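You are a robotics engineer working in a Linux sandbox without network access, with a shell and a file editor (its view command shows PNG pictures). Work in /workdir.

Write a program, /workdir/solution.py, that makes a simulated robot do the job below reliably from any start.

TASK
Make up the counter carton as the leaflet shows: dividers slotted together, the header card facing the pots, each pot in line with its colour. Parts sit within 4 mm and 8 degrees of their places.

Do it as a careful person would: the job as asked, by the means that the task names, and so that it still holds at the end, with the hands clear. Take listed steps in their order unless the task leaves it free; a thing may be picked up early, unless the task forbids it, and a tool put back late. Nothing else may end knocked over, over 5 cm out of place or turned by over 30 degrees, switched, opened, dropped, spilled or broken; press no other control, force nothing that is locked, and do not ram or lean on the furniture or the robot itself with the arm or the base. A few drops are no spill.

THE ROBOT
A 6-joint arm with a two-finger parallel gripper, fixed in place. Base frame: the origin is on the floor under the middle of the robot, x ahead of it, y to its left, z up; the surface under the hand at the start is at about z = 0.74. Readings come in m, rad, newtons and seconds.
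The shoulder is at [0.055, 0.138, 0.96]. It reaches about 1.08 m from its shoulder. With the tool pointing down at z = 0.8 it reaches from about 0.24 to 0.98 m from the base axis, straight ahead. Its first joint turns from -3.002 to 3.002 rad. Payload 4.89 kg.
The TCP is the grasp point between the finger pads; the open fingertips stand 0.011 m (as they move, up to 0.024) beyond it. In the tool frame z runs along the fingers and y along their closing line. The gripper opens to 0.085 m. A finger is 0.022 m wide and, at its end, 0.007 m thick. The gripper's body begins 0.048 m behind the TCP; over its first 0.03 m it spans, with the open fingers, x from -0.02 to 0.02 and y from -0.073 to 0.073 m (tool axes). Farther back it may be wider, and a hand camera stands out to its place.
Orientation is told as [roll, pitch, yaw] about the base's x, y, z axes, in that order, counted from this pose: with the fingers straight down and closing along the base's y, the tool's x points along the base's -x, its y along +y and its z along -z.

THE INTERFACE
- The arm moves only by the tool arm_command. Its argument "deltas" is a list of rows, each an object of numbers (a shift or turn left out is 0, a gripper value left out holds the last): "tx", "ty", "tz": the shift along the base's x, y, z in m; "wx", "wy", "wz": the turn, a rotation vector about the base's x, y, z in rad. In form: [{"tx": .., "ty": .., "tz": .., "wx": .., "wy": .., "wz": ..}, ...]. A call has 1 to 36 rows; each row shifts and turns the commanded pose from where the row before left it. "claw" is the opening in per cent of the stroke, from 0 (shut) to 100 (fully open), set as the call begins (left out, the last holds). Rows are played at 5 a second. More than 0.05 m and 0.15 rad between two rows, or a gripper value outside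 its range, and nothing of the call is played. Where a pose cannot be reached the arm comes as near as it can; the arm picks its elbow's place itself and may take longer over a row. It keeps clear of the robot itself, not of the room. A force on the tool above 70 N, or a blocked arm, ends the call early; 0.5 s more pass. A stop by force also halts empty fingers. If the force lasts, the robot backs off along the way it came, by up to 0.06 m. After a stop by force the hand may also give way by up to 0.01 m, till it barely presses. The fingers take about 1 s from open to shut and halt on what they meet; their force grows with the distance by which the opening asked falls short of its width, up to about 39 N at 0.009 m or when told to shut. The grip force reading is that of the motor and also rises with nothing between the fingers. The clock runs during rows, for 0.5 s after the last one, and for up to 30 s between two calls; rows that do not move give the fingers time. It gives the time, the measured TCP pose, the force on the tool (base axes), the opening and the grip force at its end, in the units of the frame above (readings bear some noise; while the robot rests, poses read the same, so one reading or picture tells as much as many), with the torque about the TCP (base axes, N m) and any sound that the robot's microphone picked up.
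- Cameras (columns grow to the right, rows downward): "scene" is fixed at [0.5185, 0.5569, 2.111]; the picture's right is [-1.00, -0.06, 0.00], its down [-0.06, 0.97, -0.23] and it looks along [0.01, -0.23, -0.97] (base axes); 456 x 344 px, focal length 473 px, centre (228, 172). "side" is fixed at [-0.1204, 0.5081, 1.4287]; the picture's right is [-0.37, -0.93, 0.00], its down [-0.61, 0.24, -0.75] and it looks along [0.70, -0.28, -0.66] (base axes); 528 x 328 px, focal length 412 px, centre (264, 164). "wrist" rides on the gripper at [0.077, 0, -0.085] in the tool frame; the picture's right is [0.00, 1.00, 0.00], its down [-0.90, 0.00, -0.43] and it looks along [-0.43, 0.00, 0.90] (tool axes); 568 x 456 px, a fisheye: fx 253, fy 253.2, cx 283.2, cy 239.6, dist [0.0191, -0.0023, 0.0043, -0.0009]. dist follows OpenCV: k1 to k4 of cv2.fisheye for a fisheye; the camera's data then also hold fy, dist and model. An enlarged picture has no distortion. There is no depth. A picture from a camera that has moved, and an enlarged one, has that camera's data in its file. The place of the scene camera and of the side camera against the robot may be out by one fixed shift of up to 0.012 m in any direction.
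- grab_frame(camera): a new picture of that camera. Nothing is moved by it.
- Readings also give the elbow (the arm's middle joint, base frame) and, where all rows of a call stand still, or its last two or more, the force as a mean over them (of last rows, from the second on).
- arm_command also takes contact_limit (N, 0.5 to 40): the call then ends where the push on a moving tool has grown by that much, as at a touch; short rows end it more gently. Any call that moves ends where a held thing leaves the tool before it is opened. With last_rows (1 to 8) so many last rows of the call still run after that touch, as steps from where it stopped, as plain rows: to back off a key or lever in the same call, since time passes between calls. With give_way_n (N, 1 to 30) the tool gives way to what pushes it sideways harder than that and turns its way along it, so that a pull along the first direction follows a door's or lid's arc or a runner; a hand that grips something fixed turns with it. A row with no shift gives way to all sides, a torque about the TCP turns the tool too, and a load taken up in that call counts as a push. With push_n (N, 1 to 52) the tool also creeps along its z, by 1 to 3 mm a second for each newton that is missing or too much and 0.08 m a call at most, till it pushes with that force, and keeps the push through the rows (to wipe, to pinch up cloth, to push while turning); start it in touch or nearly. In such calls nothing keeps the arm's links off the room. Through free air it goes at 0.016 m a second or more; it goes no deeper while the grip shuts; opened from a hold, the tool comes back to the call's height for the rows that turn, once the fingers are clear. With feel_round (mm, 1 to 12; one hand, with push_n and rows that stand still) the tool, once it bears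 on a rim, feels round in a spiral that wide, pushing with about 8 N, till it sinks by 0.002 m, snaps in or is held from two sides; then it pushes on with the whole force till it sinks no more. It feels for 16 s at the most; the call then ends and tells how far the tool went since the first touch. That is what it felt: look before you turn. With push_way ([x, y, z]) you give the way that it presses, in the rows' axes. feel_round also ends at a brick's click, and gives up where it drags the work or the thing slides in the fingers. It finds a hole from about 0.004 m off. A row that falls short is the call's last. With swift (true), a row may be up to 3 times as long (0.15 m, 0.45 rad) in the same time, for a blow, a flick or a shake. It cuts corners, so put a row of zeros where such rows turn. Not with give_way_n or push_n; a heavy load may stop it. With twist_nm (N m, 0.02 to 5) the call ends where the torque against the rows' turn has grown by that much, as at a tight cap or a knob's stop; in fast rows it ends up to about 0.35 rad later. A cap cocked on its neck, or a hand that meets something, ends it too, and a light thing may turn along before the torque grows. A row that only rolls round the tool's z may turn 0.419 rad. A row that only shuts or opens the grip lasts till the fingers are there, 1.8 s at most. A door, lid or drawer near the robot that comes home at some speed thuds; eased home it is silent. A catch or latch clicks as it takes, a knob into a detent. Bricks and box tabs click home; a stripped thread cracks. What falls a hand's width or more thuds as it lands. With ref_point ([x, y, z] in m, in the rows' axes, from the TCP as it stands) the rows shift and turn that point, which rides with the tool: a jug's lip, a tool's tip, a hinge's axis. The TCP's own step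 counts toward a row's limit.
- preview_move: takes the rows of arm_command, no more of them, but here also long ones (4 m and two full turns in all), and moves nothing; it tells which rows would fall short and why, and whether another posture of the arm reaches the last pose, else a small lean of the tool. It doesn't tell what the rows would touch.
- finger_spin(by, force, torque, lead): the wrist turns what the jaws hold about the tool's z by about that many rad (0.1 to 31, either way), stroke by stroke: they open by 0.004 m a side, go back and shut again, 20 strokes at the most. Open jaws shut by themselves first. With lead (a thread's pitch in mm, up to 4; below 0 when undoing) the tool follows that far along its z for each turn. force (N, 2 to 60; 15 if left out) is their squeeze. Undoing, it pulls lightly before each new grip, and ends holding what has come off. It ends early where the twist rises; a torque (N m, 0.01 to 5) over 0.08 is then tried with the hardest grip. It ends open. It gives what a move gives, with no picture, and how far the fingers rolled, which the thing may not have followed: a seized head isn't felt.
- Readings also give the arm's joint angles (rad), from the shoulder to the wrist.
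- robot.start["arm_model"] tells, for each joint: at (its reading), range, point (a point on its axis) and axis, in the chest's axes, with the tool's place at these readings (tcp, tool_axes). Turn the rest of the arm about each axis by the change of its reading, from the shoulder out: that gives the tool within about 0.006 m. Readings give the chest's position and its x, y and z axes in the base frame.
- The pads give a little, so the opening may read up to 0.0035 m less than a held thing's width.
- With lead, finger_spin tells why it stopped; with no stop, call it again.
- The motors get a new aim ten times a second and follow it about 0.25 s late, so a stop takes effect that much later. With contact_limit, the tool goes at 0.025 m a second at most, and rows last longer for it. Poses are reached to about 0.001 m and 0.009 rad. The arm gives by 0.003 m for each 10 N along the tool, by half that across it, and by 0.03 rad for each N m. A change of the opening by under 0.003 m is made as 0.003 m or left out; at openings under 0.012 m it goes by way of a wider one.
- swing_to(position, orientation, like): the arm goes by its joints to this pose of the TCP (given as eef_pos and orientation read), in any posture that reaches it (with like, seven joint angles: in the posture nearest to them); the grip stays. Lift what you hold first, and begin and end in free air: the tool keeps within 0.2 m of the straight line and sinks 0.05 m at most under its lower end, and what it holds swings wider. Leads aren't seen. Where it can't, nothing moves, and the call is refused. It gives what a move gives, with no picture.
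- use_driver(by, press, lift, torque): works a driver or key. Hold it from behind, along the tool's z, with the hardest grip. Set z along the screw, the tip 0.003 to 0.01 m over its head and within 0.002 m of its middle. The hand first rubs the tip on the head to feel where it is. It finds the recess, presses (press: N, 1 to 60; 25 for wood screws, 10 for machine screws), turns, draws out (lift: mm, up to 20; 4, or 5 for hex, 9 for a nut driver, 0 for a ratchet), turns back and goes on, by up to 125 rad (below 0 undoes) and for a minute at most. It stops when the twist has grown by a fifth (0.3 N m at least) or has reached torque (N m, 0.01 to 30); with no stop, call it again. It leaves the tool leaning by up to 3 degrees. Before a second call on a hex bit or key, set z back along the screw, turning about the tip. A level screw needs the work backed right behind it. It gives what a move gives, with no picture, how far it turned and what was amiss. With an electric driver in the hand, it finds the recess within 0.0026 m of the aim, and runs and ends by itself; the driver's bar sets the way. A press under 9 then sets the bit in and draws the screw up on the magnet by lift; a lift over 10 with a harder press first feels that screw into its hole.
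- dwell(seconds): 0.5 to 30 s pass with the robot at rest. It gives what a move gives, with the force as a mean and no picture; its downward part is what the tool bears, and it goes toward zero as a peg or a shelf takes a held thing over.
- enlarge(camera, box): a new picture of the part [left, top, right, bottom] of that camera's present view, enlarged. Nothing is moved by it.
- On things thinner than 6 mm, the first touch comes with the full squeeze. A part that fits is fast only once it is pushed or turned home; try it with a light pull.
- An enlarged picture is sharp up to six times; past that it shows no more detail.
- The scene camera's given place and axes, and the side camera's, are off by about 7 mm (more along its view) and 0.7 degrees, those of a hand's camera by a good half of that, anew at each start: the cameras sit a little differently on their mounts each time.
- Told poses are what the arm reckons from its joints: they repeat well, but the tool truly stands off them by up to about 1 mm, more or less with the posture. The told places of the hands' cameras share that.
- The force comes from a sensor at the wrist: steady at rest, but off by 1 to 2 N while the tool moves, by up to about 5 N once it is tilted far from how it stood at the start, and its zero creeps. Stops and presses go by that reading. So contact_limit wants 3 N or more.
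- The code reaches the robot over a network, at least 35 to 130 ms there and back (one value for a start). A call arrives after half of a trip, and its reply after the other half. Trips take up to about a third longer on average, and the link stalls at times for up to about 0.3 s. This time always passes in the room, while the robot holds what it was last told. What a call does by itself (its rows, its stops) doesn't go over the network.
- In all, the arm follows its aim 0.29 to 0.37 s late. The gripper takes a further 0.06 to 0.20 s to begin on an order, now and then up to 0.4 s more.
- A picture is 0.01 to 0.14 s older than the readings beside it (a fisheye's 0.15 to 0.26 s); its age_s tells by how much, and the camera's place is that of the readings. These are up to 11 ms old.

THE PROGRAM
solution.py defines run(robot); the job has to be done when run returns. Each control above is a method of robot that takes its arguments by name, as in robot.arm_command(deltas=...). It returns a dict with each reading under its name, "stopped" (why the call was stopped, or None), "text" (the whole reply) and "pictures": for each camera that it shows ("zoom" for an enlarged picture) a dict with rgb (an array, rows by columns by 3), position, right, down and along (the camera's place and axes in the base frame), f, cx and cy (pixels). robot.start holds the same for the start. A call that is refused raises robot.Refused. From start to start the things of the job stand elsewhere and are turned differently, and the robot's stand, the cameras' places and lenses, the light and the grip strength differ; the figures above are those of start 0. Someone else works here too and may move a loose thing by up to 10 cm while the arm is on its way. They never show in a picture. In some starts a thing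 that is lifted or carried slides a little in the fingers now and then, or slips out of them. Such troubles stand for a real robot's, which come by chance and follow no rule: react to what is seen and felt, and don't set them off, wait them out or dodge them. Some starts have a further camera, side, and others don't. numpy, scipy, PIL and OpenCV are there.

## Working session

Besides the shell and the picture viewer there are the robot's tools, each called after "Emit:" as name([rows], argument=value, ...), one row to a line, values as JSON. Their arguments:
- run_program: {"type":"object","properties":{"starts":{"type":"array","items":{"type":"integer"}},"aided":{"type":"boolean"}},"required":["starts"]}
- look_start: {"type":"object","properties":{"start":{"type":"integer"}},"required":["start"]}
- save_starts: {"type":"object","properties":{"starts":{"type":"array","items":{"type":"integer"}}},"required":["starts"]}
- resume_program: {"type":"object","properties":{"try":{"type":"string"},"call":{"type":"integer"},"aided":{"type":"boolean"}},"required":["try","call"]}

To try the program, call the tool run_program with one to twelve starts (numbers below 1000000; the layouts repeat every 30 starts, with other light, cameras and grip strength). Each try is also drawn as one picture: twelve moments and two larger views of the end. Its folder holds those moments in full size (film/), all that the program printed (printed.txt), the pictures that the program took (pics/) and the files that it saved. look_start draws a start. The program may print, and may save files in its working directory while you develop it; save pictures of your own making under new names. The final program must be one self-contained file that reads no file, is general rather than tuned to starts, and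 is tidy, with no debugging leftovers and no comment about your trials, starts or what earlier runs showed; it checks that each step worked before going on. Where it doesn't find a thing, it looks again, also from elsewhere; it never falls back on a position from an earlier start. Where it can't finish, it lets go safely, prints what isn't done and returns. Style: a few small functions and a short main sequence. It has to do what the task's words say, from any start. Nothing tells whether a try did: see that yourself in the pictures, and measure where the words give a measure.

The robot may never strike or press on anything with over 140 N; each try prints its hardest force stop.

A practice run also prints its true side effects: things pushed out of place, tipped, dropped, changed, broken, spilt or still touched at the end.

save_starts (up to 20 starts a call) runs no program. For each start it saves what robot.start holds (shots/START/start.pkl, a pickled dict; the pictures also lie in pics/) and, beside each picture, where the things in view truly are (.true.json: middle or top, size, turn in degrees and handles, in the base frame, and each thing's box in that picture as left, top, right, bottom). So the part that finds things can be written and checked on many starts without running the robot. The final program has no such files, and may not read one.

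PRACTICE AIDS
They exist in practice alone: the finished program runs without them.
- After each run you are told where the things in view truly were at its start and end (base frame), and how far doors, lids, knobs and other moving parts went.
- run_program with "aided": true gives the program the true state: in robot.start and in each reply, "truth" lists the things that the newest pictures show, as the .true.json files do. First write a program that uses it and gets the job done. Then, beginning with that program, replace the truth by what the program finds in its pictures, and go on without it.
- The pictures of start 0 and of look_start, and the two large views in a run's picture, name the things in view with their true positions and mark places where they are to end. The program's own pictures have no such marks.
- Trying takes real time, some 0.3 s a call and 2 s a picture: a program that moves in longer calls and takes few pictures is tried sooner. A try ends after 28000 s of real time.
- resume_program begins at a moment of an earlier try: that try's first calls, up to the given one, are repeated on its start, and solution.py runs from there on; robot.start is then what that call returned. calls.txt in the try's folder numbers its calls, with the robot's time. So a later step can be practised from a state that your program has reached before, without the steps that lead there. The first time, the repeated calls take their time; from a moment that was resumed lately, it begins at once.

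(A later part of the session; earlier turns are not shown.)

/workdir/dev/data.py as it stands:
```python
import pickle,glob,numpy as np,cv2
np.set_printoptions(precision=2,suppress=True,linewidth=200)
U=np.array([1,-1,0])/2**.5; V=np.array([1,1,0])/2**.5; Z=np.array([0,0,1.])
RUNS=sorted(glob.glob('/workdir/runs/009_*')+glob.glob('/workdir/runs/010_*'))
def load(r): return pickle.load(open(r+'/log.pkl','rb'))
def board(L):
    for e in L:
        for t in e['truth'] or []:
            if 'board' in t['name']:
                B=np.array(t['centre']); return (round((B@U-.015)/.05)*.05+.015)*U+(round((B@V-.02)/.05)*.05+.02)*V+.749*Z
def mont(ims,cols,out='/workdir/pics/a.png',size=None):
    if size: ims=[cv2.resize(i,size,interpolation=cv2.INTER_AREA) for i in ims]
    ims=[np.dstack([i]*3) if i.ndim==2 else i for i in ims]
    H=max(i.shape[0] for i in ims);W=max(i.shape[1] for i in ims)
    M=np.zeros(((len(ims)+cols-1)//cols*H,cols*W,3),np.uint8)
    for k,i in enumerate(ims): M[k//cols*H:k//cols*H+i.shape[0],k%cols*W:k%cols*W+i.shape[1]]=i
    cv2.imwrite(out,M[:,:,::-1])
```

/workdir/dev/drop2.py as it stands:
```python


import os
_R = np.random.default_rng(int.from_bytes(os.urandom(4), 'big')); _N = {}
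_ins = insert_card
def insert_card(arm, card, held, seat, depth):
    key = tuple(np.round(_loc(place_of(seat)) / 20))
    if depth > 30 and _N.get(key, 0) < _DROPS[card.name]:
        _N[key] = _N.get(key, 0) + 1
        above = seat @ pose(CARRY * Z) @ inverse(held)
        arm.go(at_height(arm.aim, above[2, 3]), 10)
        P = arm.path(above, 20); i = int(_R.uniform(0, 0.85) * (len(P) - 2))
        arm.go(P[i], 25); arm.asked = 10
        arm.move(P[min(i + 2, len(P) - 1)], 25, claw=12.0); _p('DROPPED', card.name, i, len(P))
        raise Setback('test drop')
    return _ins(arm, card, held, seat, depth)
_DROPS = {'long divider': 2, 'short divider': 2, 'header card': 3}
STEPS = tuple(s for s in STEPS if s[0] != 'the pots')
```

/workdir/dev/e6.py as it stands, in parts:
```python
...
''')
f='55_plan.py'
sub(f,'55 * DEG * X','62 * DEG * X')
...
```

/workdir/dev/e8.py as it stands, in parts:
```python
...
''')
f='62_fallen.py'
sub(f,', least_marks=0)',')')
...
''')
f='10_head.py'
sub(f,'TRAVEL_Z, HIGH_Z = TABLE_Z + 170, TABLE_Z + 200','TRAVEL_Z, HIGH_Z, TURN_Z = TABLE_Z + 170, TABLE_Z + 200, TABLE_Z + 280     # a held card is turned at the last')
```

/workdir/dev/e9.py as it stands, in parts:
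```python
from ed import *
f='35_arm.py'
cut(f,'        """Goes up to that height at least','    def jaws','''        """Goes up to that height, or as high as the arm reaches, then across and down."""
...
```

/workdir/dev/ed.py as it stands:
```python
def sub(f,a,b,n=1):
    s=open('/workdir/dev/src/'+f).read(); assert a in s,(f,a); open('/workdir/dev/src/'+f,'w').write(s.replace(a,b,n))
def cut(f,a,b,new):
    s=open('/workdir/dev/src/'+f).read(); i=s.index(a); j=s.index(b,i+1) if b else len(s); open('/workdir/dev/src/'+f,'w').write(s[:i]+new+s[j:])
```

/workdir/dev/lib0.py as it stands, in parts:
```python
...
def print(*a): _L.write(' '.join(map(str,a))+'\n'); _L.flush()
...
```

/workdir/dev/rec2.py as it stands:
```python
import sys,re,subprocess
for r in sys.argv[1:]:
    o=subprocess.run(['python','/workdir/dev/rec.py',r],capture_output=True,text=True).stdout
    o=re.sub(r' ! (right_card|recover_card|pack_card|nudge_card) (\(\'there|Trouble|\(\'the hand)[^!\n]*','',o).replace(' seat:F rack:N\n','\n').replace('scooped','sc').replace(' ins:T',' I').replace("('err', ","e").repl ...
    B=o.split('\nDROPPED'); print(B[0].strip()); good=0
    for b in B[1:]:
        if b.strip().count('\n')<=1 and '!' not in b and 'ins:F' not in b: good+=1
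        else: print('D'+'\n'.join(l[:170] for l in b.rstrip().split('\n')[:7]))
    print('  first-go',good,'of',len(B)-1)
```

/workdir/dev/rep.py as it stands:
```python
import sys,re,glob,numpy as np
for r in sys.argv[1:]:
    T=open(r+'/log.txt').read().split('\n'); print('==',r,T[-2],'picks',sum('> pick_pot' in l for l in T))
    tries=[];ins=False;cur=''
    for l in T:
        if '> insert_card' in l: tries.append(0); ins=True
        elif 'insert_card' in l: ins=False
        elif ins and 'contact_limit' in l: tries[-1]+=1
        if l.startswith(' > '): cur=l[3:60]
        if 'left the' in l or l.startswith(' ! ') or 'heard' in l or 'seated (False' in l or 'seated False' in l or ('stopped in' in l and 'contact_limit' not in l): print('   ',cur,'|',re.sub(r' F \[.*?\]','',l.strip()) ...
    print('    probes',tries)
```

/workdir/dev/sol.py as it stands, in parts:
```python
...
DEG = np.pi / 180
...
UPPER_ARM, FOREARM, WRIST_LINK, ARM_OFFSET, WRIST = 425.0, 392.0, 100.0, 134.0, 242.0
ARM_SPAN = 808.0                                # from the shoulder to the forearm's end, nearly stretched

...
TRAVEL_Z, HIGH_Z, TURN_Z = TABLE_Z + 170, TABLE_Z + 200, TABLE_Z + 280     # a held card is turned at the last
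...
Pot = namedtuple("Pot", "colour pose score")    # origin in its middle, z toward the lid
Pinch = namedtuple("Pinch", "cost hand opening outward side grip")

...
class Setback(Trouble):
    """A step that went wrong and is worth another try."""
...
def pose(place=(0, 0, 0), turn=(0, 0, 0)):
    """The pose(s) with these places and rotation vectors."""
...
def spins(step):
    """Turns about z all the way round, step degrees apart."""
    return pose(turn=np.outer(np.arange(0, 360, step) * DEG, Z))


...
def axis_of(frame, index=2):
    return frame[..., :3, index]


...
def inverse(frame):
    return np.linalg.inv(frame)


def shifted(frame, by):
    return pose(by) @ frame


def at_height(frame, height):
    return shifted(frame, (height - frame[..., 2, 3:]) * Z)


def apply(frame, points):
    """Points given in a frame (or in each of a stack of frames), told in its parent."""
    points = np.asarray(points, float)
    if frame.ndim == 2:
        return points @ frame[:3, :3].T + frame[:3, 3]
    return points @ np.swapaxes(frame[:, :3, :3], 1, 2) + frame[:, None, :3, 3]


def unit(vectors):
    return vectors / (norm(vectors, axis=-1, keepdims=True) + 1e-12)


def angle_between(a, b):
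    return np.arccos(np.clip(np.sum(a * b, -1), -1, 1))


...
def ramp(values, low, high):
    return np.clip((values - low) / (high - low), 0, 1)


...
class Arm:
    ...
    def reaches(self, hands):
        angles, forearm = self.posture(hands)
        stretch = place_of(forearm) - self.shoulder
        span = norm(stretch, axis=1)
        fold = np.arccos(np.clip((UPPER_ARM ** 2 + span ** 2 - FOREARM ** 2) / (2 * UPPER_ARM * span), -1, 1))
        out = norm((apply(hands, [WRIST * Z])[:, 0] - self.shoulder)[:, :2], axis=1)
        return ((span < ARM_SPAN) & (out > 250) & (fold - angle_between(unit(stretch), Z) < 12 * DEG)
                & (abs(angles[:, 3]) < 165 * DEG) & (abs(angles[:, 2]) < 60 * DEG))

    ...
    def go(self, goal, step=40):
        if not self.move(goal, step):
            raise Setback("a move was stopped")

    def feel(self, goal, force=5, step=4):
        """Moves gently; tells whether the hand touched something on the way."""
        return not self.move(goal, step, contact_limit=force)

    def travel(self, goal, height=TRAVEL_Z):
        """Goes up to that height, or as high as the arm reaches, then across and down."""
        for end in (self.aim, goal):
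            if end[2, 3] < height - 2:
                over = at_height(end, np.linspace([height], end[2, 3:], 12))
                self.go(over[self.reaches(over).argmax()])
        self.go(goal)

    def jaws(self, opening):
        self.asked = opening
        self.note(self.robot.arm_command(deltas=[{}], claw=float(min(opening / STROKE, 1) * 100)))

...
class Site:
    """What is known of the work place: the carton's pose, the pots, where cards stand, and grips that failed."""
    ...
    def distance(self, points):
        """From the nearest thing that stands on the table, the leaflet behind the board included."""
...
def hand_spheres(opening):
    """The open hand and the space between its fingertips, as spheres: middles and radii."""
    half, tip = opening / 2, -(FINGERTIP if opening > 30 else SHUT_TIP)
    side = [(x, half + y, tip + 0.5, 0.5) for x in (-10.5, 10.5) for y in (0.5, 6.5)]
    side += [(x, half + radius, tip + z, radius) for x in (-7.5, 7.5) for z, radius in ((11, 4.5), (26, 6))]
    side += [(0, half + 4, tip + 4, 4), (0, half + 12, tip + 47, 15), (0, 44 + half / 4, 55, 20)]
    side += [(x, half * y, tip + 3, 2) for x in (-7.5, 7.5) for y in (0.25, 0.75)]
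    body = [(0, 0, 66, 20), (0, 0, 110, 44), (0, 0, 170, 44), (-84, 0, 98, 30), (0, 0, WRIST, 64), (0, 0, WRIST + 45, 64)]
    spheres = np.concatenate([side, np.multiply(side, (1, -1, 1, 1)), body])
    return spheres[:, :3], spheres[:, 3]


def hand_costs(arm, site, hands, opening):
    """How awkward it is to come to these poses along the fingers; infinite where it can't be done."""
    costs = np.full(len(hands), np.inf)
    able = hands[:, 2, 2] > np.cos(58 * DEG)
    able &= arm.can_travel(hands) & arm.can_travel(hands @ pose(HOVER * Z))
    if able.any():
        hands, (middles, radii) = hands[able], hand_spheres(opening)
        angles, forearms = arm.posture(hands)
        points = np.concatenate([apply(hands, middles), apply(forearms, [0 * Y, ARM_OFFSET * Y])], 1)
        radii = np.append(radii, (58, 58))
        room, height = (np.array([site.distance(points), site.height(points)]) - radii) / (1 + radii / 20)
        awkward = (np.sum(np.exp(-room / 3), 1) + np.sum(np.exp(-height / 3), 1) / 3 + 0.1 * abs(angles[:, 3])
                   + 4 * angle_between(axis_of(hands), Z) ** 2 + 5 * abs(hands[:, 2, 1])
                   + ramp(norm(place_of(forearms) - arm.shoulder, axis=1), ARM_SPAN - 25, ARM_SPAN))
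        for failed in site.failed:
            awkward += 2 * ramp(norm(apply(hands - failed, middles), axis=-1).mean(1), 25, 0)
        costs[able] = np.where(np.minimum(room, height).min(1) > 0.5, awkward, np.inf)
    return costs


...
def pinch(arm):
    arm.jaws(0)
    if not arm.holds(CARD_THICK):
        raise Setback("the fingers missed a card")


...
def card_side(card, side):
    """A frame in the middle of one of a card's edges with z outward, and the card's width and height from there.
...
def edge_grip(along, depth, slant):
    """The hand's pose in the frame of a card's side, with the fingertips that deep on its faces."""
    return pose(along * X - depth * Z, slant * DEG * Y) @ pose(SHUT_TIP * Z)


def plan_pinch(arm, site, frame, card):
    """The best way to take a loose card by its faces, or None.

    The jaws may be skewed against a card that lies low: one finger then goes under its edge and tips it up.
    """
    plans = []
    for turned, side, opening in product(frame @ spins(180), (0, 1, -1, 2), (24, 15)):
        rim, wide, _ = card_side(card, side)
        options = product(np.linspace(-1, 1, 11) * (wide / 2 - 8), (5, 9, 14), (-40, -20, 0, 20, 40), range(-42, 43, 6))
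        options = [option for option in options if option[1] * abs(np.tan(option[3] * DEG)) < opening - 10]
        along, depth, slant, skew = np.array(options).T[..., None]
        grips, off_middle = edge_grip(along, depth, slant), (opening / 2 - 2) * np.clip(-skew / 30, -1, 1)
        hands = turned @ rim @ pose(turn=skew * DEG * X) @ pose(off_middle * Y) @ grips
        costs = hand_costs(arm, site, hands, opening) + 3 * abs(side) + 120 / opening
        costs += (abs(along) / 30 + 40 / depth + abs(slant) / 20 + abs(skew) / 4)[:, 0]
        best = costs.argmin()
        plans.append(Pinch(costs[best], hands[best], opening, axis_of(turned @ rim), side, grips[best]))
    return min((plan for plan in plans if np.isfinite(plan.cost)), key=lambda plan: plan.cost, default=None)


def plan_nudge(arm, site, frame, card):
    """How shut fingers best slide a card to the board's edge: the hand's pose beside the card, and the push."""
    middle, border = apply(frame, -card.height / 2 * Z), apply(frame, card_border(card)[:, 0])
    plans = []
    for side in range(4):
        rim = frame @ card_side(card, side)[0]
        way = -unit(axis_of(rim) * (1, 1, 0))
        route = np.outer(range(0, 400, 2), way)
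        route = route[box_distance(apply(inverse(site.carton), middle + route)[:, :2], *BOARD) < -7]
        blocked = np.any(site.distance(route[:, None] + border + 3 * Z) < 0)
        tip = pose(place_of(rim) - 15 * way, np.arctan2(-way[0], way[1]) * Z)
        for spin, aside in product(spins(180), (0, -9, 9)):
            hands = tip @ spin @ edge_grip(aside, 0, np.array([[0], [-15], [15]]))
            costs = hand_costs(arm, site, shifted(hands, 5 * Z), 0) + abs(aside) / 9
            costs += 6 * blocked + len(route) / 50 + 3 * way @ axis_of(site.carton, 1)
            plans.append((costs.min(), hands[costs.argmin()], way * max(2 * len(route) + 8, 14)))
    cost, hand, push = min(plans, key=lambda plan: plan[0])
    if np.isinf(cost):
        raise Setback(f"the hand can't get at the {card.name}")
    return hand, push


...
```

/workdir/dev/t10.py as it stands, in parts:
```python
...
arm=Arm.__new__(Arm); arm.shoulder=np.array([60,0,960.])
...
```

```bash
cd /workdir/dev && cp -r src src_bak3 && cat > e.py <<'E'
from ed import *
sub('10_head.py','ARM_SPAN = 808.0                                # from the shoulder to the forearm\'s end, nearly stretched',
 'ARM_FOLDED, ARM_SPAN = 180.0, 808.0             # from the shoulder to the forearm\'s end: the least and the most')
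sub('35_arm.py','''        return ((span < ARM_SPAN) & (out > 250) & (fold - angle_between(unit(stretch), Z) < 12 * DEG)
''','''        return ((ARM_FOLDED < span) & (span < ARM_SPAN) & (out > 250)
                & (fold - angle_between(unit(stretch), Z) < 12 * DEG)
''')
sub('10_head.py','"cost hand opening outward side grip"','"cost hand tipped opening outward side grip"')
sub('55_plan.py','((11, 4.5), (26, 6))','((10, 5.5), (26, 6))')
sub('55_plan.py','for x in (-7.5, 7.5) for z, radius in','for x in (-6, 6) for z, radius in')
sub('55_plan.py','awkward += 2 * ramp(','awkward += 4 * ramp(')
cut('62_fallen.py','def plan_pinch','def plan_nudge','''def plan_pinch(arm, site, frame, card):
    """The best way to take a loose card by its faces, or None.

    The jaws may be skewed against a card that lies low: one finger then goes under its edge and tips it up.
    """
    plans = []
    for turned, side, opening in product(frame @ spins(180), (0, 1, -1, 2), (24, 15)):
        rim, wide, tall = card_side(card, side)
        options = product(np.linspace(-1, 1, 11) * (wide / 2 - 8), (3, 5, 9, 14), range(-40, 41, 20), range(-42, 43, 6))
        options = [option for option in options if option[1] * abs(np.tan(option[3] * DEG)) < opening - 10]
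        along, depth, slant, skew = np.array(options).T[..., None]
        jaws = pose(turn=skew * DEG * X) @ pose((opening / 2 - 2) * np.clip(-skew / 30, -1, 1) * Y)
        grips = edge_grip(along, depth, slant)
        hands = turned @ rim @ jaws @ grips
        costs = hand_costs(arm, site, hands, opening) + 3 * abs(side) + 120 / opening
        costs += (abs(along) / 30 + 40 / depth + abs(slant) / 20 + abs(skew) / 4)[:, 0]
        best, outward = costs.argmin(), axis_of(turned @ rim)
        tipped = turned @ rim @ pose(-tall * Z) @ jaws[best] @ pose((tall + depth[best] - 14) * Z) @ grips[best]
        if abs(outward[2]) > 0.7 or tipped[2, 3] < hands[best, 2, 3]:
            tipped = hands[best]
        plans.append(Pinch(costs[best], hands[best], tipped, opening, outward, side, grips[best]))
    return min((plan for plan in plans if np.isfinite(plan.cost)), key=lambda plan: plan.cost, default=None)


''')
sub('62_fallen.py','''    arm.jaws(0)
    arm.go(shifted(arm.aim, 100 * Z), 8)
''','''    arm.feel(shifted(arm.aim, -3 * plan.outward))
    arm.feel(plan.tipped)
    arm.jaws(0)
    arm.go(shifted(arm.aim, 100 * Z), 8)
''')
E
python e.py && ./build.sh && cat sol.py drop2.py hook.py > ../solution.py && (for s in 26 20 7 25 13 11 16 0; do python t10.py $s & done; wait)
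```

```text
0 54s 
25 66s th10 s23 tilt10 roll0 spin6 sp789 | th110 s-20 tilt22 roll10 spin-39 sp784 > th50 s26 tilt40 roll0 spin-32 sp730
7 67s th110 s-20 tilt20 roll0 spin35 sp793 > th55 s26 tilt35 roll0 spin-5 sp628 | th10 s28 tilt10 roll0 spin4 sp793
20 67s th85 s23 tilt5 roll0 spin-32 sp771 > th50 s26 tilt40 roll0 spin-57 sp691 | th115 s-20 tilt25 roll0 spin37 sp790 > th50 s26 tilt40 roll0 spin-40 sp717
26 67s th20 s23 tilt20 roll0 spin6 sp792 | th100 s22 tilt11 roll5 spin-31 sp783 > th50 s26 tilt40 roll0 spin-89 sp711 | th130 s-21 tilt41 roll10 spin-42 sp804 > th50 s26 tilt40 roll0 spin-51 sp711
16 67s th105 s-19 tilt15 roll0 spin39 sp783 > th50 s26 tilt40 roll0 spin-36 sp710 | th100 s-1 tilt18 roll15 spin-45 sp793 > th50 s26 tilt40 roll-0 spin-36 sp710
13 68s th105 s-19 tilt15 roll0 spin45 sp790 > th50 s26 tilt40 roll0 spin-64 sp747 | th115 s21 tilt27 roll10 spin-37 sp799 > th50 s26 tilt40 roll0 spin-32 sp730
11 69s th95 s23 tilt7 roll5 spin-23 sp781 > th50 s26 tilt40 roll0 spin-48 sp690 | th20 s23 tilt20 roll0 spin8 sp793 | th110 s-20 tilt21 roll-5 spin47 sp782 > th50 s26 tilt40 roll-0 spin-47 sp737
```

Emit:
run_program(starts=[2,5,7,13], aided=true)

```text
start 2: the program ran to its end; ended at 2368 s after 1099 calls; force stops 0; side effects: none; picture: runs/028_start2/film.png
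truly, at the start (base frame, m): long divider middle [0.605, 0.371, 0.768], turned -135.0 degrees; short divider middle [0.64, 0.336, 0.768], turned -135.0 degrees; long divider middle [0.534, 0.442, 0.768], turned -135.0 degrees; short divider middle [0.569, 0.407, 0.768], turned -135.0 degrees; red bolt pot middle [0.643, 0.148, 0.779], turned -10.0 degrees; red bolt pot middle [0.948, 0.105, 0.779], turned -108.0 degrees; red bolt pot middle [0.718, 0.12, 0.779], turned -32.0 degrees; blue nut pot middle [0.784, 0.006, 0.779], turned -163.0 degrees; blue nut pot middle [0.712, 0.03, 0.779], turned -107.0 degrees; blue nut pot middle [0.823, -0.089, 0.779], turned -78.0 degrees; yellow washer pot middle [0.916, 0.223, 0.779], turned 41.0 degrees; yellow washer pot middle [0.864, -0.147, 0.779], turned -105.0 degrees; yellow washer pot middle [0.998, -0.149, 0.759], turned -137.0 degrees; header card middle [0.496, 0.479, 0.811], turned 45.0 degrees; carton kit board middle [0.732, 0.216, 0.754], turned -45.0 degrees; counter carton middle [0.766, 0.25, 0.774], turned -45.0 degrees
truly, at the end (base frame, m): long divider middle [0.78, 0.265, 0.772], turned 135.0 degrees; short divider middle [0.783, 0.228, 0.772], turned -135.0 degrees; long divider middle [0.747, 0.232, 0.772], turned -45.0 degrees; short divider middle [0.745, 0.268, 0.772], turned 45.0 degrees; red bolt pot middle [0.643, 0.149, 0.779], turned -10.0 degrees; red bolt pot middle [0.948, 0.105, 0.779], turned -108.0 degrees; red bolt pot middle [0.718, 0.12, 0.779], turned -32.0 degrees; blue nut pot middle [0.784, 0.006, 0.779], turned -163.0 degrees; blue nut pot middle [0.712, 0.03, 0.779], turned -107.0 degrees; blue nut pot middle [0.823, -0.089, 0.779], turned -78.0 degrees; yellow washer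 pot middle [0.916, 0.223, 0.779], turned 41.0 degrees; yellow washer pot middle [0.864, -0.147, 0.779], turned -105.0 degrees; yellow washer pot middle [0.998, -0.149, 0.759], turned -137.0 degrees; header card middle [0.677, 0.519, 0.749], turned 41.0 degrees; counter carton middle [0.766, 0.25, 0.774], turned -45.0 degrees; carton leaflet middle [0.992, 0.374, 0.873], turned -44.0 degrees
Stopped: the header card fell and could not be stood up again. Not done: the header card.

start 5: the program ran to its end; ended at 2546 s after 1251 calls; force stops 2, the hardest at 170 N; side effects: none; picture: runs/028_start5/film.png
truly, at the start (base frame, m): long divider middle [0.428, 0.336, 0.768], turned -135.0 degrees; short divider middle [0.463, 0.301, 0.768], turned -135.0 degrees; long divider middle [0.357, 0.407, 0.768], turned -135.0 degrees; short divider middle [0.392, 0.371, 0.768], turned -135.0 degrees; red bolt pot middle [0.639, -0.114, 0.779], turned -150.0 degrees; red bolt pot middle [0.715, -0.153, 0.779], turned -14.0 degrees; red bolt pot middle [0.513, 0.025, 0.779], turned 169.0 degrees; blue nut pot middle [0.788, -0.136, 0.779], turned 148.0 degrees; blue nut pot middle [0.454, 0.133, 0.779], turned -152.0 degrees; blue nut pot middle [0.865, -0.04, 0.779], turned -5.0 degrees; yellow washer pot middle [0.727, 0.099, 0.779], turned 86.0 degrees; yellow washer pot middle [0.759, 0.202, 0.779], turned -124.0 degrees; yellow washer pot middle [0.665, 0.005, 0.779], turned -82.0 degrees; header card middle [0.32, 0.444, 0.811], turned 45.0 degrees; counter carton middle [0.589, 0.215, 0.774], turned -45.0 degrees; carton kit board middle [0.555, 0.18, 0.754], turned -45.0 degrees
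truly, at the end (base frame, m): long divider middle [0.604, 0.23, 0.772], turned -45.0 degrees; short divider middle [0.607, 0.193, 0.772], turned -135.0 degrees; long divider middle [0.571, 0.196, 0.772], turned 135.0 degrees; short divider middle [0.568, 0.232, 0.772], turned -135.0 degrees; red bolt pot middle [0.638, -0.114, 0.779], turned -150.0 degrees; red bolt pot middle [0.715, -0.153, 0.779], turned -14.0 degrees; red bolt pot middle [0.513, 0.025, 0.779], turned 169.0 degrees; blue nut pot middle [0.788, -0.136, 0.779], turned 148.0 degrees; blue nut pot middle [0.453, 0.132, 0.779], turned -150.0 degrees; blue nut pot middle [0.865, -0.04, 0.779], turned -5.0 degrees; yellow washer pot middle [0.727, 0.099, 0.779], turned 86.0 degrees; yellow washer pot middle [0.759, 0.202, 0.779], turned -124.0 degrees; yellow washer pot middle [0.665, 0.005, 0.779], turned -82.0 degrees; header card middle [0.639, 0.264, 0.815], turned -45.0 degrees; counter carton middle [0.59, 0.215, 0.774], turned -45.0 degrees; carton kit board middle [0.555, 0.18, 0.754], turned -45.0 degrees
The carton is made up.

start 7: the program ran to its end; ended at 3035 s after 1464 calls; force stops 0; side effects: none; picture: runs/028_start7/film.png
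truly, at the start (base frame, m): long divider middle [0.534, 0.513, 0.768], turned -135.0 degrees; short divider middle [0.569, 0.477, 0.768], turned -135.0 degrees; long divider middle [0.463, 0.583, 0.768], turned -135.0 degrees; short divider middle [0.499, 0.548, 0.768], turned -135.0 degrees; red bolt pot middle [0.643, 0.285, 0.779], turned -141.0 degrees; red bolt pot middle [0.81, -0.001, 0.779], turned -71.0 degrees; red bolt pot middle [0.998, 0.329, 0.759], turned -46.0 degrees; blue nut pot middle [0.556, 0.254, 0.779], turned -10.0 degrees; blue nut pot middle [0.822, 0.249, 0.779], turned -29.0 degrees; blue nut pot middle [0.721, 0.152, 0.779], turned -7.0 degrees; yellow washer pot middle [0.991, 0.148, 0.779], turned -153.0 degrees; yellow washer pot middle [0.749, 0.062, 0.779], turned 88.0 degrees; yellow washer pot middle [0.896, 0.076, 0.779], turned 163.0 degrees; header card middle [0.426, 0.621, 0.811], turned 45.0 degrees
truly, at the end (base frame, m): long divider middle [0.71, 0.406, 0.772], turned -45.0 degrees; short divider middle [0.713, 0.369, 0.772], turned -135.0 degrees; long divider middle [0.676, 0.372, 0.772], turned 135.0 degrees; short divider middle [0.673, 0.408, 0.772], turned -134.0 degrees; red bolt pot middle [0.643, 0.285, 0.779], turned -141.0 degrees; red bolt pot middle [0.81, -0.001, 0.779], turned -71.0 degrees; red bolt pot middle [0.998, 0.329, 0.759], turned -46.0 degrees; blue nut pot middle [0.557, 0.254, 0.779], turned -10.0 degrees; blue nut pot middle [0.822, 0.249, 0.779], turned -29.0 degrees; blue nut pot middle [0.721, 0.152, 0.779], turned -7.0 degrees; yellow washer pot middle [0.991, 0.148, 0.779], turned -153.0 degrees; yellow washer pot middle [0.749, 0.061, 0.779], turned 88.0 degrees; yellow washer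 pot middle [0.896, 0.076, 0.779], turned 163.0 degrees; header card middle [0.746, 0.441, 0.815], turned -45.0 degrees; counter carton middle [0.696, 0.391, 0.774], turned -45.0 degrees; carton kit board middle [0.661, 0.357, 0.754], turned -45.0 degrees
The carton is made up.

start 13: the program ran to its end; ended at 3028 s after 1651 calls; force stops 0; side effects: none; picture: runs/028_start13/film.png
truly, at the start (base frame, m): long divider middle [0.534, 0.371, 0.768], turned -135.0 degrees; short divider middle [0.569, 0.336, 0.768], turned -135.0 degrees; long divider middle [0.463, 0.442, 0.768], turned -135.0 degrees; short divider middle [0.499, 0.407, 0.768], turned -135.0 degrees; red bolt pot middle [0.707, -0.044, 0.779], turned -38.0 degrees; red bolt pot middle [0.863, 0.221, 0.779], turned -127.0 degrees; red bolt pot middle [0.625, 0.091, 0.779], turned 60.0 degrees; blue nut pot middle [0.812, -0.136, 0.779], turned -140.0 degrees; blue nut pot middle [1.011, 0.173, 0.758], turned 134.0 degrees; blue nut pot middle [0.772, -0.008, 0.779], turned 100.0 degrees; yellow washer pot middle [0.895, -0.095, 0.779], turned 102.0 degrees; yellow washer pot middle [1.048, -0.029, 0.758], turned 48.0 degrees; yellow washer pot middle [0.712, 0.071, 0.779], turned -14.0 degrees; header card middle [0.426, 0.479, 0.811], turned 45.0 degrees; counter carton middle [0.696, 0.25, 0.774], turned -45.0 degrees; carton kit board middle [0.661, 0.216, 0.754], turned -45.0 degrees
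truly, at the end (base frame, m): long divider middle [0.709, 0.264, 0.772], turned -45.0 degrees; short divider middle [0.711, 0.228, 0.772], turned -135.0 degrees; long divider middle [0.676, 0.231, 0.772], turned -45.0 degrees; short divider middle [0.673, 0.267, 0.772], turned 45.0 degrees; red bolt pot middle [0.707, -0.043, 0.779], turned -38.0 degrees; red bolt pot middle [0.863, 0.222, 0.779], turned -127.0 degrees; red bolt pot middle [0.625, 0.091, 0.779], turned 60.0 degrees; blue nut pot middle [0.811, -0.135, 0.779], turned -140.0 degrees; blue nut pot middle [1.011, 0.173, 0.758], turned 134.0 degrees; blue nut pot middle [0.772, -0.008, 0.779], turned 100.0 degrees; yellow washer pot middle [0.895, -0.094, 0.779], turned 102.0 degrees; yellow washer pot middle [1.048, -0.029, 0.758], turned 48.0 degrees; yellow washer pot middle [0.712, 0.072, 0.779], turned -14.0 degrees; header card middle [0.744, 0.299, 0.815], turned -45.0 degrees; counter carton middle [0.694, 0.251, 0.774], turned -45.0 degrees; carton kit board middle [0.661, 0.216, 0.754], turned -45.0 degrees
The carton is made up.
```

```bash
cd /workdir && python dev/rep.py runs/028_start5 | cut -c1-260 | grep -v "test drop" | grep -v "seated False" | head -20; grep -n "force" runs/028_start5/log.txt | grep -v contact_limit | cut -c1-250 | head; python dev/rec2.py runs/028_*
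```

```text
== runs/028_start5 clock 2545.6 picks 0
    pack_card (header card, 0, 74.00) #754 | #909 {} [-127.2 -121.1   68.1] gap 0.024 stopped in row 6: the force on the tool passed its limit at
    pack_card (header card, 0, 74.00) #754 | #934 {} [-126.9 -122.    67.4] gap 0.024 stopped in row 6: the force on the tool passed its limit at
    probes [0, 1, 0, 1, 1, 0, 1, 1, 0, 1, 1, 1, 0, 1, 0, 1, 1, 0, 1, 0, 1, 1, 0, 1, 1, 0, 1, 1, 1, 1, 0, 1, 1, 1, 1, 1]
973:       #909 {} [-127.2 -121.1   68.1] F [0.6, -1.1, -0.6] gap 0.024 stopped in row 6: the force on the tool passed its limit at  
1000:       #934 {} [-126.9 -122.    67.4] F [0.6, -1.0, 0.2] gap 0.024 stopped in row 6: the force on the tool passed its limit at  
== runs/028_start13 clock 3028.3
D long divider 2 12 |
     [-112.9 -28.5 9.8] 73 e[-0, -3, 3], 73) sc1.02 #82 plan:c26.22 side0 slant0. SLIP ! scoop_card ('a move was stopped') rack:N
     [-115.5 -29.9 8.6] 73 e[0, -3, 1], 78) sc0.94 #113 plan:c28.01 side0 slant0. sc I righted rack:Y
D long divider 4 12 |
     [-98.7 -22.6 46.9] 96 e[-0, -1, -0], 96) sc1.09 #181 plan:c28.00 side0 slant0. sc ins:F righted rack:Y I seat:T rack:Y
D long divider 6 16 |
     [-188.2 -13.3 12.8] 126 e[0, -1, 1], 125) sc1.05 #329 plan:c26.91 side2 slant0. ! scoop_card ('met something beside a card') rack:N
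     [-188.5 -13.1 12.2] 123 e[1, -2, 0], 125) sc1.08 #360 plan:c28.05 side1 slant40. ! scoop_card ('missed a card') rack:N
     [-188.8 -13.9 12. ] 122 e[-0, -2, 0], 125) sc1.06 #391 plan:c27.96 side-1 slant-40. ! scoop_card ('missed a card') rack:N
     [-190.6 -14. 13. ] 129 e[1, -2, 0], 129) sc1.03 #422 plan:c25.63 side2 slant0. sc I I ins:F righted rack:Y
D long divider 3 12 |
     [-119.5 -48.9 4. ] 89 e[1, -3, 3], 90) sc0.90 #633 plan:none nudged rack:N
     [-119.7 -204.8 2.7] 87 e[-1, -2, 2], 90) sc1.21 #659 plan:c30.78 side0 slant0. ! scoop_card ('missed a card') rack:N
     [-112.4 -204.2 3. ] 87 e[-0, -1, 2], 90) sc1.21 #690 plan:c28.04 side0 slant0. sc I righted rack:Y I seat:T
D short divider 2 9 |
     [-115.6 -17.9 8.5] 108 e[-1, -2, 2], 106) sc1.08 #828 plan:c34.62 side1 slant20. ! scoop_card ('missed a card') rack:N
     [-127.4 -4.3 8.2] 92 e[-0, -3, 0], 90) sc1.15 #859 plan:c31.13 side1 slant0. sc I I righted rack:Y
D short divider 4 12 |
     [-170.2 -15.3 8.2] 110 e[-0, -2, 0], 112) sc1.26 #1132 plan:c39.27 side2 slant0. sc I I I righted rack:Y SLIP ! insert_card ('a move was stopped')
     [-150.7 -30. 21.2] 4 e[-0, -2, 2], 0) sc0.77 #1243 plan:c8.08 side0 slant0. sc SLIP ! right_card ('a move was stopped') rack:N
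     [-222. -26.7 7.6] 108 e[0, -2, -0], 110) sc1.29 #1276 plan:c29.61 side2 slant0. sc I I I righted rack:Y I seat:T
D header card 14 19 |
     [-133.1 116. 19.5] 82 e[0, -2, -2], 82) sc0.91 #1531 plan:c25.09 side0 slant0. sc ins:F righted rack:Y I seat:T
  first-go 4 of 11
== runs/028_start2 clock 2367.5
D header card 1 18 |
     [-250.8 66.1 8.7] 89 e[-1, -0, -0], 88) sc0.90 #771 plan:c27.37 side-1 slant0. ! scoop_card ('missed a card') rack:N
     [-245.2 92.7 5.1] 88 e[0, -0, 0], 88) sc0.88 #802 plan:c30.64 side-1 slant0. ! scoop_card ('missed a card') rack:N
     [-241. 118.2 2. ] 90 e[-0, -1, 1], 90) sc0.90 #833 plan:c31.31 side0 slant0. ! scoop_card ('missed a card') rack:N
     [-227.1 117.5 1.7] 91 e[-1, -0, 1], 90) sc0.93 #864 plan:c33.16 side0 slant0. ! scoop_card ('missed a card') rack:N
     [-241.4 119.8 1.6] 90 e[-1, -1, 1], 89) sc0.92 #895 plan:c35.08 side-1 slant0. ! scoop_card ('missed a card') rack:N
     [-240.7 150.7 -1.1] 90 e[-0, -1, -0], 90) sc0.94 #926 plan:none nudged rack:N
  first-go 8 of 9
== runs/028_start5 clock 2545.6
D long divider 3 12 |
     [-108.8 -23.1 10.4] 68 e[-2, -0, 2], 73) sc1.00 #82 plan:c25.48 side0 slant0. ! scoop_card ('missed a card') rack:N
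     [-115.6 -23.8 8.9] 70 e[-0, -0, 1], 78) sc0.93 #113 plan:c28.25 side0 slant0. sc I righted rack:Y
D header card 7 19 |
     [-162.9 -30.2 24.5] 80 e[-0, -0, -0], 79) sc0.93 #875 plan:c24.15 side0 slant0. ! scoop_card ('missed a card') rack:N
     [-186.5 -12.4 14.3] 90 e[-1, -0, 1], 90) sc0.84 #906 plan:c29.96 side0 slant0. ! scoop_card ('a move was stopped') rack:N
     [-186.6 -12.5 13.6] 90 e[-1, -0, 1], 90) sc0.75 #931 plan:c30.28 side0 slant0. ! scoop_card ('a move was stopped') rack:N
     [-186.9 -12.6 13.6] 90 e[-1, -1, 1], 90) sc0.76 #956 plan:c28.59 side0 slant0. sc I righted rack:N
     [-352.7 -26.2 62.4] 180 e[-1, 1, 0], 180) sc1.00 #1028 plan:c13.86 side2 slant0. sc I I I righted rack:Y
D header card 2 20 |
     [-361.5 -25.4 20.4] 72 e[0, 0, -1], 109) sc0.93 #1111 plan:c20.08 side0 slant0. sc I righted rack:N
     [-351.3 -44.5 62.3] 178 e[0, 0, -1], 179) sc0.97 #1169 plan:c14.48 side2 slant0. sc I I I righted rack:Y I seat:T
  first-go 8 of 11
== runs/028_start7 clock 3034.8
D long divider 1 12 |
     [-183. -13.3 10. ] 63 e[-3, 0, 2], 68) sc0.88 #94 plan:c21.52 side0 slant0. ! scoop_card ('met something beside a card') rack:N
     [-181.7 -13.6 8.1] 65 e[-1, -0, 0], 68) sc0.86 #125 plan:c24.32 side0 slant0. sc I righted rack:Y
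D header card 10 18 |
     [-170.5 119.1 0.6] 90 e[0, 1, -0], 90) sc1.13 #893 plan:none nudged rack:N
     [-163.6 119.4 -0.9] 90 e[-0, 1, -2], 90) sc1.10 #920 plan:none nudged rack:N
     [-156.6 118. -0.2] 90 e[-0, 1, -1], 90) sc1.04 #947 plan:c41.82 side-1 slant0. ! scoop_card ('missed a card') rack:N
     [-153.1 119.4 1.8] 90 e[-0, 0, -0], 89) sc1.06 #982 plan:c38.89 side-1 slant0. sc I I righted rack:Y
D header card 3 19 |
     [-217.3 -17.4 13.7] 89 e[-0, 0, 1], 90) sc0.87 #1088 plan:c29.50 side0 slant0. ! scoop_card ('missed a card') rack:N
     [-233.9 -14.1 13.8] 90 e[0, -1, 1], 90) sc0.88 #1119 plan:c28.61 side0 slant0. ! scoop_card ('met something beside a card') rack:N
     [-233.5 -13.6 13.7] 89 e[1, -0, 1], 90) sc0.81 #1150 plan:c29.58 side0 slant0. SLIP ! scoop_card ('missed a card') rack:N
     [-269.1 6.3 13.6] 90 e[0, -0, 1], 90) sc0.80 #1181 plan:c28.74 side0 slant0. ! scoop_card ('missed a card') rack:N
     [-275.8 10.5 13.4] 90 e[0, 0, 0], 90) sc0.84 #1212 plan:c28.93 side0 slant0. sc I righted rack:N
     [-381.2 -25.1 13.2] 110 e[-1, 0, -1], 109) sc1.15 #1250 plan:c25.68 side2 slant0. sc I I I I righted rack:Y
D header card 3 19 |
     [-209.2 21.4 12.2] 90 e[-1, -1, -1], 90) sc1.04 #1366 plan:c34.10 side2 slant0. ! scoop_card ('missed a card') rack:N
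     [-188.8 34.5 11.4] 94 e[0, 1, -2], 93) sc1.13 #1397 plan:c27.10 side-1 slant0. sc I I righted rack:Y I seat:T
  first-go 7 of 11
```

```bash
cd /workdir && sed -n 966,977p runs/028_start5/log.txt | cut -c1-330; grep -n "plan_pinch\|contact_limit\|claw" runs/028_start2/log.txt | awk -F: '$1>790' | head -64 | cut -c1-240
```

```text
     FOUND header card [-186.5  -12.4   14.3] 90 ('err', [-1.0, -0.0, 1.0], 90)
       true [([-185.8, -12.0, 13.0], 11.0, 90), ([0.2, 4.2, 25.0], -45.0, 0)]
     > plan_pinch (<[-134.7  -47.3   14.1] [82.2 43.9 43.6]>, header card) #906
     < plan_pinch (29.96, <[-163.1  -97.6   31.7] [44.1 23.6 52.6]>, <[-192.5  -77.5  112.1] [44.1 23.6 52.6]>, 24, [ 0.19 -0.98 -0.  ], 0, <[-57.6   0.   15. ] [0. 0. 0.]>) 0.6s
       true [([-185.8, -12.0, 13.0], 11.0, 90), ([0.2, 4.2, 25.0], -45.0, 0)]
     > scoop_card ((29.96, <[-163.1  -97.6   31.7] [44.1 23.6 52.6]>, <[-192.5  -77.5  112.1] [44.1 23.6 52.6]>, 24, [ 0.19 -0.98 -0.  ], 0, <[-57.6   0.   15. ] [0. 0. 0.]>)) #906
       #907 {'claw': 28.2} [ -42.9 -112.8  272.3] F [0.3, 0.3, 0.0] gap 0.0243 None 
       #909 {} [-127.2 -121.1   68.1] F [0.6, -1.1, -0.6] gap 0.024 stopped in row 6: the force on the tool passed its limit at  
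     ! scoop_card Setback('a move was stopped')
     dbg (a move was stopped)
     #910 {'claw': 36.5} [-127.1 -121.5   68.7] F [0.0, 0.1, 3.1] gap 0.0313 None 
     > find_card (<[-0.2  0.6 -0.2] [0. 0. 0.]>, header card, (-358.32, -346.32)) #911
797:     #740 {'claw': 20.0} [-513.3  157.1  255.1] F [-0.2, -0.3, 0.7] gap 0.0168 None 
798:     #742 {'contact_limit': 6} [-352.7   79.1  128.5] F [0.0, -0.2, 0.9] gap 0.0168 None 
799:     #743 {'claw': 0.0} [-352.7   79.1  128.5] F [-0.3, -0.3, 1.1] gap 0.0027 None 
802:     #746 {'claw': 12.0} [-274.6   78.4  197.1] F [-0.4, 0.2, 0.8] gap 0.0099 None 
806:   #747 {'claw': 19.9} [-274.6   78.4  197.1] F [-0.5, 0.1, 0.8] gap 0.0168 None 
821:       #759 {'claw': 100.0} [-100.9   -3.7  195.4] F [0.1, 0.2, 0.3] gap 0.0852 None 
832:     > plan_pinch (<[-189.8   52.5    9.9] [69.3 63.  54.9]>, header card) #771
833:     < plan_pinch (27.37, <[-268.7  -11.7   32.8] [ 46.5  -6.2 -11.4]>, <[-261.2   29.7  122.3] [ 46.5  -6.2 -11.4]>, 24, [-0.84 -0.53  0.12], -1, <[ 0.  0. 10.] [0. 0. 0.]>) 0.6s
836:       #772 {'claw': 28.2} [-157.2   15.8  271.6] F [-0.7, -0.7, 1.8] gap 0.0243 None 
837:       #775 {'contact_limit': 5} [-271.5  -26.    34.6] F [-0.3, -1.1, 1.1] gap 0.0243 None 
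838:       #776 {'contact_limit': 5} [-268.9  -11.9   32.7] F [-0.8, -1.2, 1.1] gap 0.0243 None 
839:       #777 {'contact_limit': 5} [-267.6   -8.7   33.1] F [-0.5, -1.0, 1.1] gap 0.0243 None 
840:       #778 {'contact_limit': 5} [-261.6   29.6  122.5] F [-0.5, -1.2, 0.7] gap 0.0243 None 
841:       #779 {'claw': 0.0} [-261.6   29.6  122.5] F [-0.4, -1.6, 0.7] gap 0.0 None 
842:       #781 {'claw': 0.0} [-261.3   29.5  222.3] F [-0.5, -1.2, 1.0] gap 0.0 None 
845:     #782 {'claw': 16.5} [-261.3   29.5  222.4] F [-0.5, -1.2, 1.0] gap 0.0141 None 
853:       #790 {'claw': 100.0} [-101.3   -3.6  194.8] F [0.0, -0.5, 0.5] gap 0.0852 None 
864:     > plan_pinch (<[-184.5   78.     7.1] [69.2 61.8 54.5]>, header card) #802
865:     < plan_pinch (30.64, <[-223.3    1.5   34. ] [ 46.4  -7.3 -12.1]>, <[-215.3   46.5  120.1] [ 46.4  -7.3 -12.1]>, 24, [-0.85 -0.51  0.12], -1, <[43.6  0.  15. ] [0. 0. 0.]>) 1.0s
868:       #803 {'claw': 28.2} [-143.3  -33.1  270.9] F [-0.9, -1.0, 1.8] gap 0.0237 None 
869:       #806 {'contact_limit': 5} [-227.   -12.6   35.7] F [-0.3, -1.1, 1.6] gap 0.0237 None 
870:       #807 {'contact_limit': 5} [-223.4    1.7   34. ] F [-0.5, -1.1, 1.3] gap 0.0237 None 
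871:       #808 {'contact_limit': 5} [-222.9    4.    34. ] F [-0.5, -1.4, 1.1] gap 0.0237 None 
872:       #809 {'contact_limit': 5} [-215.3   46.5  120.1] F [0.0, -1.3, 0.3] gap 0.0237 None 
873:       #810 {'claw': 0.0} [-215.3   46.5  120.1] F [-0.1, -1.5, 0.6] gap 0.0 None 
874:       #812 {'claw': 0.0} [-215.1   46.3  220.2] F [0.0, -0.8, 0.7] gap 0.0 None 
877:     #813 {'claw': 16.5} [-215.1   46.3  220.3] F [-0.1, -0.9, 0.6] gap 0.0141 None 
885:       #821 {'claw': 100.0} [-100.6   -3.2  195.2] F [0.0, -0.2, 0.6] gap 0.0852 None 
896:     > plan_pinch (<[-303.   126.8    2.2] [ 65.1 -75.  -75. ]>, header card) #833
897:     < plan_pinch (31.31, <[-310.3  142.4   21.4] [-44.2 -38.2  75.7]>, <[-279.2  138.4   89.5] [-44.2 -38.2  75.7]>, 24, [-0.6  0.8  0. ], 0, <[14.4  0.  19. ] [0. 0. 0.]>) 0.8s
900:       #834 {'claw': 28.2} [-97.5 -16.6 272. ] F [-0.9, -1.1, 1.5] gap 0.0243 None 
901:       #837 {'contact_limit': 5} [-324.2  144.3   22.1] F [0.3, 0.0, -2.7] gap 0.0243 None 
902:       #838 {'contact_limit': 5} [-310.3  142.7   21.8] F [0.3, 0.0, -2.7] gap 0.0243 None 
903:       #839 {'contact_limit': 5} [-307.4  141.6   21.7] F [-0.1, 0.5, -2.5] gap 0.0243 None 
904:       #840 {'contact_limit': 5} [-279.4  138.5   89.4] F [0.3, -0.1, -2.6] gap 0.0243 None 
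905:       #841 {'claw': 0.0} [-279.4  138.5   89.4] F [0.5, -0.2, -2.7] gap 0.0 None ['heard: thud']
906:       #843 {'claw': 0.0} [-279.4  138.4  189.5] F [0.2, 0.0, -2.7] gap 0.0 None 
909:     #844 {'claw': 16.5} [-279.4  138.4  189.5] F [0.4, 0.0, -2.5] gap 0.0141 None 
917:       #852 {'claw': 100.0} [-100.8   -3.   195.1] F [-0.2, 0.0, 0.7] gap 0.0852 None 
928:     > plan_pinch (<[-165.4  107.8    1.1] [73.8 62.9 62.5]>, header card) #864
929:     < plan_pinch (33.16, <[-153.4  135.    21.2] [40.1 34.1 75.8]>, <[-191.   140.7   99.2] [40.1 34.1 75.8]>, 24, [ 0.59 -0.81 -0.01], 0, <[28.8  0.  19. ] [0. 0. 0.]>) 0.5s
932:       #865 {'claw': 28.2} [-161.5   17.7  271.4] F [-0.5, -1.3, 2.0] gap 0.0237 None 
933:       #868 {'contact_limit': 5} [-139.7  132.7   21.2] F [-1.7, -2.1, 2.5] gap 0.0237 None 
934:       #869 {'contact_limit': 5} [-153.1  134.6   21.8] F [-1.2, -2.3, 2.2] gap 0.0237 None 
935:       #870 {'contact_limit': 5} [-156.8  135.1   21.8] F [-1.2, -2.2, 2.4] gap 0.0237 None 
936:       #871 {'contact_limit': 5} [-190.8  140.4   99.1] F [-1.1, -2.2, 2.0] gap 0.0237 None 
937:       #872 {'claw': 0.0} [-190.8  140.5   99.1] F [-1.1, -2.0, 1.8] gap 0.0 None 
938:       #874 {'claw': 0.0} [-190.9  140.6  199.1] F [-1.4, -2.3, 2.1] gap 0.0 None 
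941:     #875 {'claw': 16.5} [-190.9  140.6  199.1] F [-1.8, -2.2, 2.2] gap 0.0141 None 
949:       #883 {'claw': 100.0} [-100.8   -3.4  195.7] F [0.0, -0.8, 0.7] gap 0.0852 None 
960:     > plan_pinch (<[-179.1  114.9    2.2] [67.  68.3 62. ]>, header card) #895
961:     < plan_pinch (35.08, <[-226.6   33.3   30.4] [42.3 -2.1 -4.1]>, <[-222.9   90.7  126.3] [42.3 -2.1 -4.1]>, 24, [-0.76 -0.65  0.1 ], -1, <[21.8  0.  19. ] [0. 0. 0.]>) 0.8s
964:       #896 {'claw': 28.2} [-73.   17.8 271.4] F [-0.6, -1.3, 1.9] gap 0.0243 None 
965:       #899 {'contact_limit': 5} [-228.   19.   32.] F [-0.6, -1.8, 2.6] gap 0.0243 None 
966:       #900 {'contact_limit': 5} [-226.6   33.    30.4] F [-0.5, -1.7, 2.2] gap 0.0243 None 
967:       #901 {'contact_limit': 5} [-226.8   35.9   30.5] F [-0.4, -1.7, 2.3] gap 0.0243 None 
968:       #902 {'contact_limit': 5} [-222.9   91.   126.4] F [-0.7, -2.0, 1.9] gap 0.0243 None 
969:       #903 {'claw': 0.0} [-222.9   91.   126.3] F [-0.6, -1.7, 2.0] gap 0.0 None 
970:       #905 {'claw': 0.0} [-222.8   90.9  226.1] F [-0.3, -1.6, 1.7] gap 0.0 None 
973:     #906 {'claw': 16.5} [-222.8   90.9  226.2] F [-0.3, -1.3, 2.0] gap 0.0141 None 
981:       #914 {'claw': 100.0} [-100.8   -3.5  195.2] F [-0.5, -0.5, 1.3] gap 0.0852 None 
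992:     > plan_pinch (<[-303.1  153.2   -1.5] [ 65.5 -73.  -67.9]>, header card) #926
993:     < plan_pinch None 0.8s
999:       #927 {'claw': 0.0} [-104.8   17.4  271.7] F [-1.0, -1.2, 2.7] gap 0.0 None 
```

```bash
cd /workdir/dev && grep -n "= blue\|= red" ../runs/028_start5/log.txt | head; grep -n "^90[89]\|^93[34]" ../runs/028_start5/calls.txt | cut -c1-400; cat > t31.py <<'E'
from data import *
from sol import *
np.set_printoptions(precision=1,suppress=True)
h=pose((-163.1,-97.6,31.7),np.array([44.1,23.6,52.6])*DEG)
g=shifted(h,14*np.array([.19,-.98,0]))@pose(40*Z)
print(g)
pot=pose((-37.5,-150,30))
pts=apply(pot@spins(30),[(19,0,30)])[:,0]
print(apply(inverse(g),pts))
m,r=hand_spheres(24)
site=Site(np.eye(4)); site.cards=[]; site.pots=[Pot('blue',pot,1)]
for H in (h,g):
  d=site.distance(apply(H,m))-r
  for k in np.argsort(d)[:3]: print(m[k],r[k],d[k])
E
python t31.py
```

```text
62:         = red[ 266.4 -193.6   29.8] tilt0 s0.93 err[-1.  0. -0.] t0
63:         = red[ 348.5 -167.5   29.8] tilt0 s0.94 err[-0.  0. -0.] t0
64:         = red[  79.9 -183.6   29.8] tilt0 s0.89 err[-0.  1. -0.] t0
65:         = blue[375.   18.1  29.8] tilt0 s0.91 err[ 0. -0. -0.] t0
66:         = blue[ -39.5 -149.7   29.8] tilt0 s0.88 err[-2.  0. -0.] t0
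67:         = blue[ 389.3 -103.9   29.8] tilt0 s0.88 err[ 1.  0. -0.] t0
908:908 1776.2 s arm_command
909:909 1778.0 s arm_command
933:933 1852.3 s arm_command
934:934 1854.1 s arm_command
[[   0.6   -0.6    0.6 -135.7]
 [   0.8    0.4   -0.4 -127.9]
 [  -0.     0.7    0.7   58.4]
 [   0.     0.     0.     1. ]]
[[ 47.  -71.9  82.7]
 [ 53.5 -66.9  77.2]
 [ 55.4 -60.5  70. ]
 [ 52.2 -54.3  63.1]
 [ 44.8 -50.   58.3]
 [ 35.1 -48.7  56.9]
 [ 25.8 -50.8  59.2]
 [ 19.4 -55.8  64.7]
 [ 17.5 -62.2  71.9]
 [ 20.7 -68.4  78.9]
 [ 28.1 -72.8  83.7]
 [ 37.7 -74.   85.1]]
[ 10.5 -18.5 -23.5] 0.5 8.747488024470908
[ 10.5 -12.5 -23.5] 0.5 9.281503156808249
[  6.  -17.5 -14. ] 5.5 9.948042877949183
[  0. -47.  55.] 20.0 3.3088696635151464
[  0.   0. 110.] 44.0 30.318110979758657
[  0. -24.  23.] 15.0 36.77788994044262
```

```bash
cd /workdir/dev && cp src_bak3/62_fallen.py src/ && cat > e.py <<'E'
from ed import *
sub('10_head.py','"cost hand tipped opening outward side grip"','"cost hand opening outward side grip"')
sub('55_plan.py','(0, 44 + half / 4, 55, 20)]','(0, 44 + half / 4, 55, 20), (0, 50, 76, 22)]')
cut('35_arm.py','    def travel(','    def jaws(','''    def travel(self, goal, height=TRAVEL_Z):
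        """Goes up to that height, or as high as the arm reaches, then across and gently down."""
        for end in (self.aim, goal):
            over = at_height(end, np.linspace([max(height, end[2, 3])], end[2, 3:], 12))
            if end is goal or end[2, 3] < height - 2:
                self.go(over[self.reaches(over).argmax()])
        if self.aim[2, 3] > goal[2, 3] + 0.5 and self.feel(goal, 15, 5):
            raise Setback("the hand met something on its way down")

''')
E
python e.py && ./build.sh && cat sol.py drop2.py hook.py > ../solution.py && (for s in 26 20 7 25 13 11 16; do python t10.py $s & done; wait)
```

```text
25 57s th10 s23 tilt10 roll0 spin6 sp789 | th110 s-20 tilt22 roll10 spin-39 sp784 > th50 s26 tilt40 roll0 spin-32 sp730
7 57s th110 s-20 tilt20 roll0 spin35 sp793 > th55 s26 tilt35 roll0 spin-5 sp628 | th10 s28 tilt10 roll0 spin4 sp793
26 58s th20 s23 tilt20 roll0 spin6 sp792 | th100 s22 tilt11 roll5 spin-31 sp783 > th50 s26 tilt40 roll0 spin-89 sp711 | th130 s-21 tilt41 roll10 spin-42 sp804 > th50 s26 tilt40 roll0 spin-51 sp711
20 59s th85 s23 tilt5 roll0 spin-32 sp771 > th50 s26 tilt40 roll0 spin-57 sp691 | th115 s-20 tilt25 roll0 spin37 sp790 > th50 s26 tilt40 roll0 spin-40 sp717
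13 60s th105 s-19 tilt15 roll0 spin45 sp790 > th50 s26 tilt40 roll0 spin-64 sp747 | th115 s21 tilt27 roll10 spin-37 sp799 > th50 s26 tilt40 roll0 spin-32 sp730
11 60s th95 s23 tilt7 roll5 spin-23 sp781 > th50 s26 tilt40 roll0 spin-48 sp690 | th20 s23 tilt20 roll0 spin8 sp793 | th110 s-20 tilt21 roll-5 spin47 sp782 > th50 s26 tilt40 roll-0 spin-47 sp737
16 60s th105 s-19 tilt15 roll0 spin39 sp783 > th50 s26 tilt40 roll0 spin-36 sp710 | th100 s-1 tilt18 roll15 spin-45 sp793 > th50 s26 tilt40 roll-0 spin-36 sp710
```

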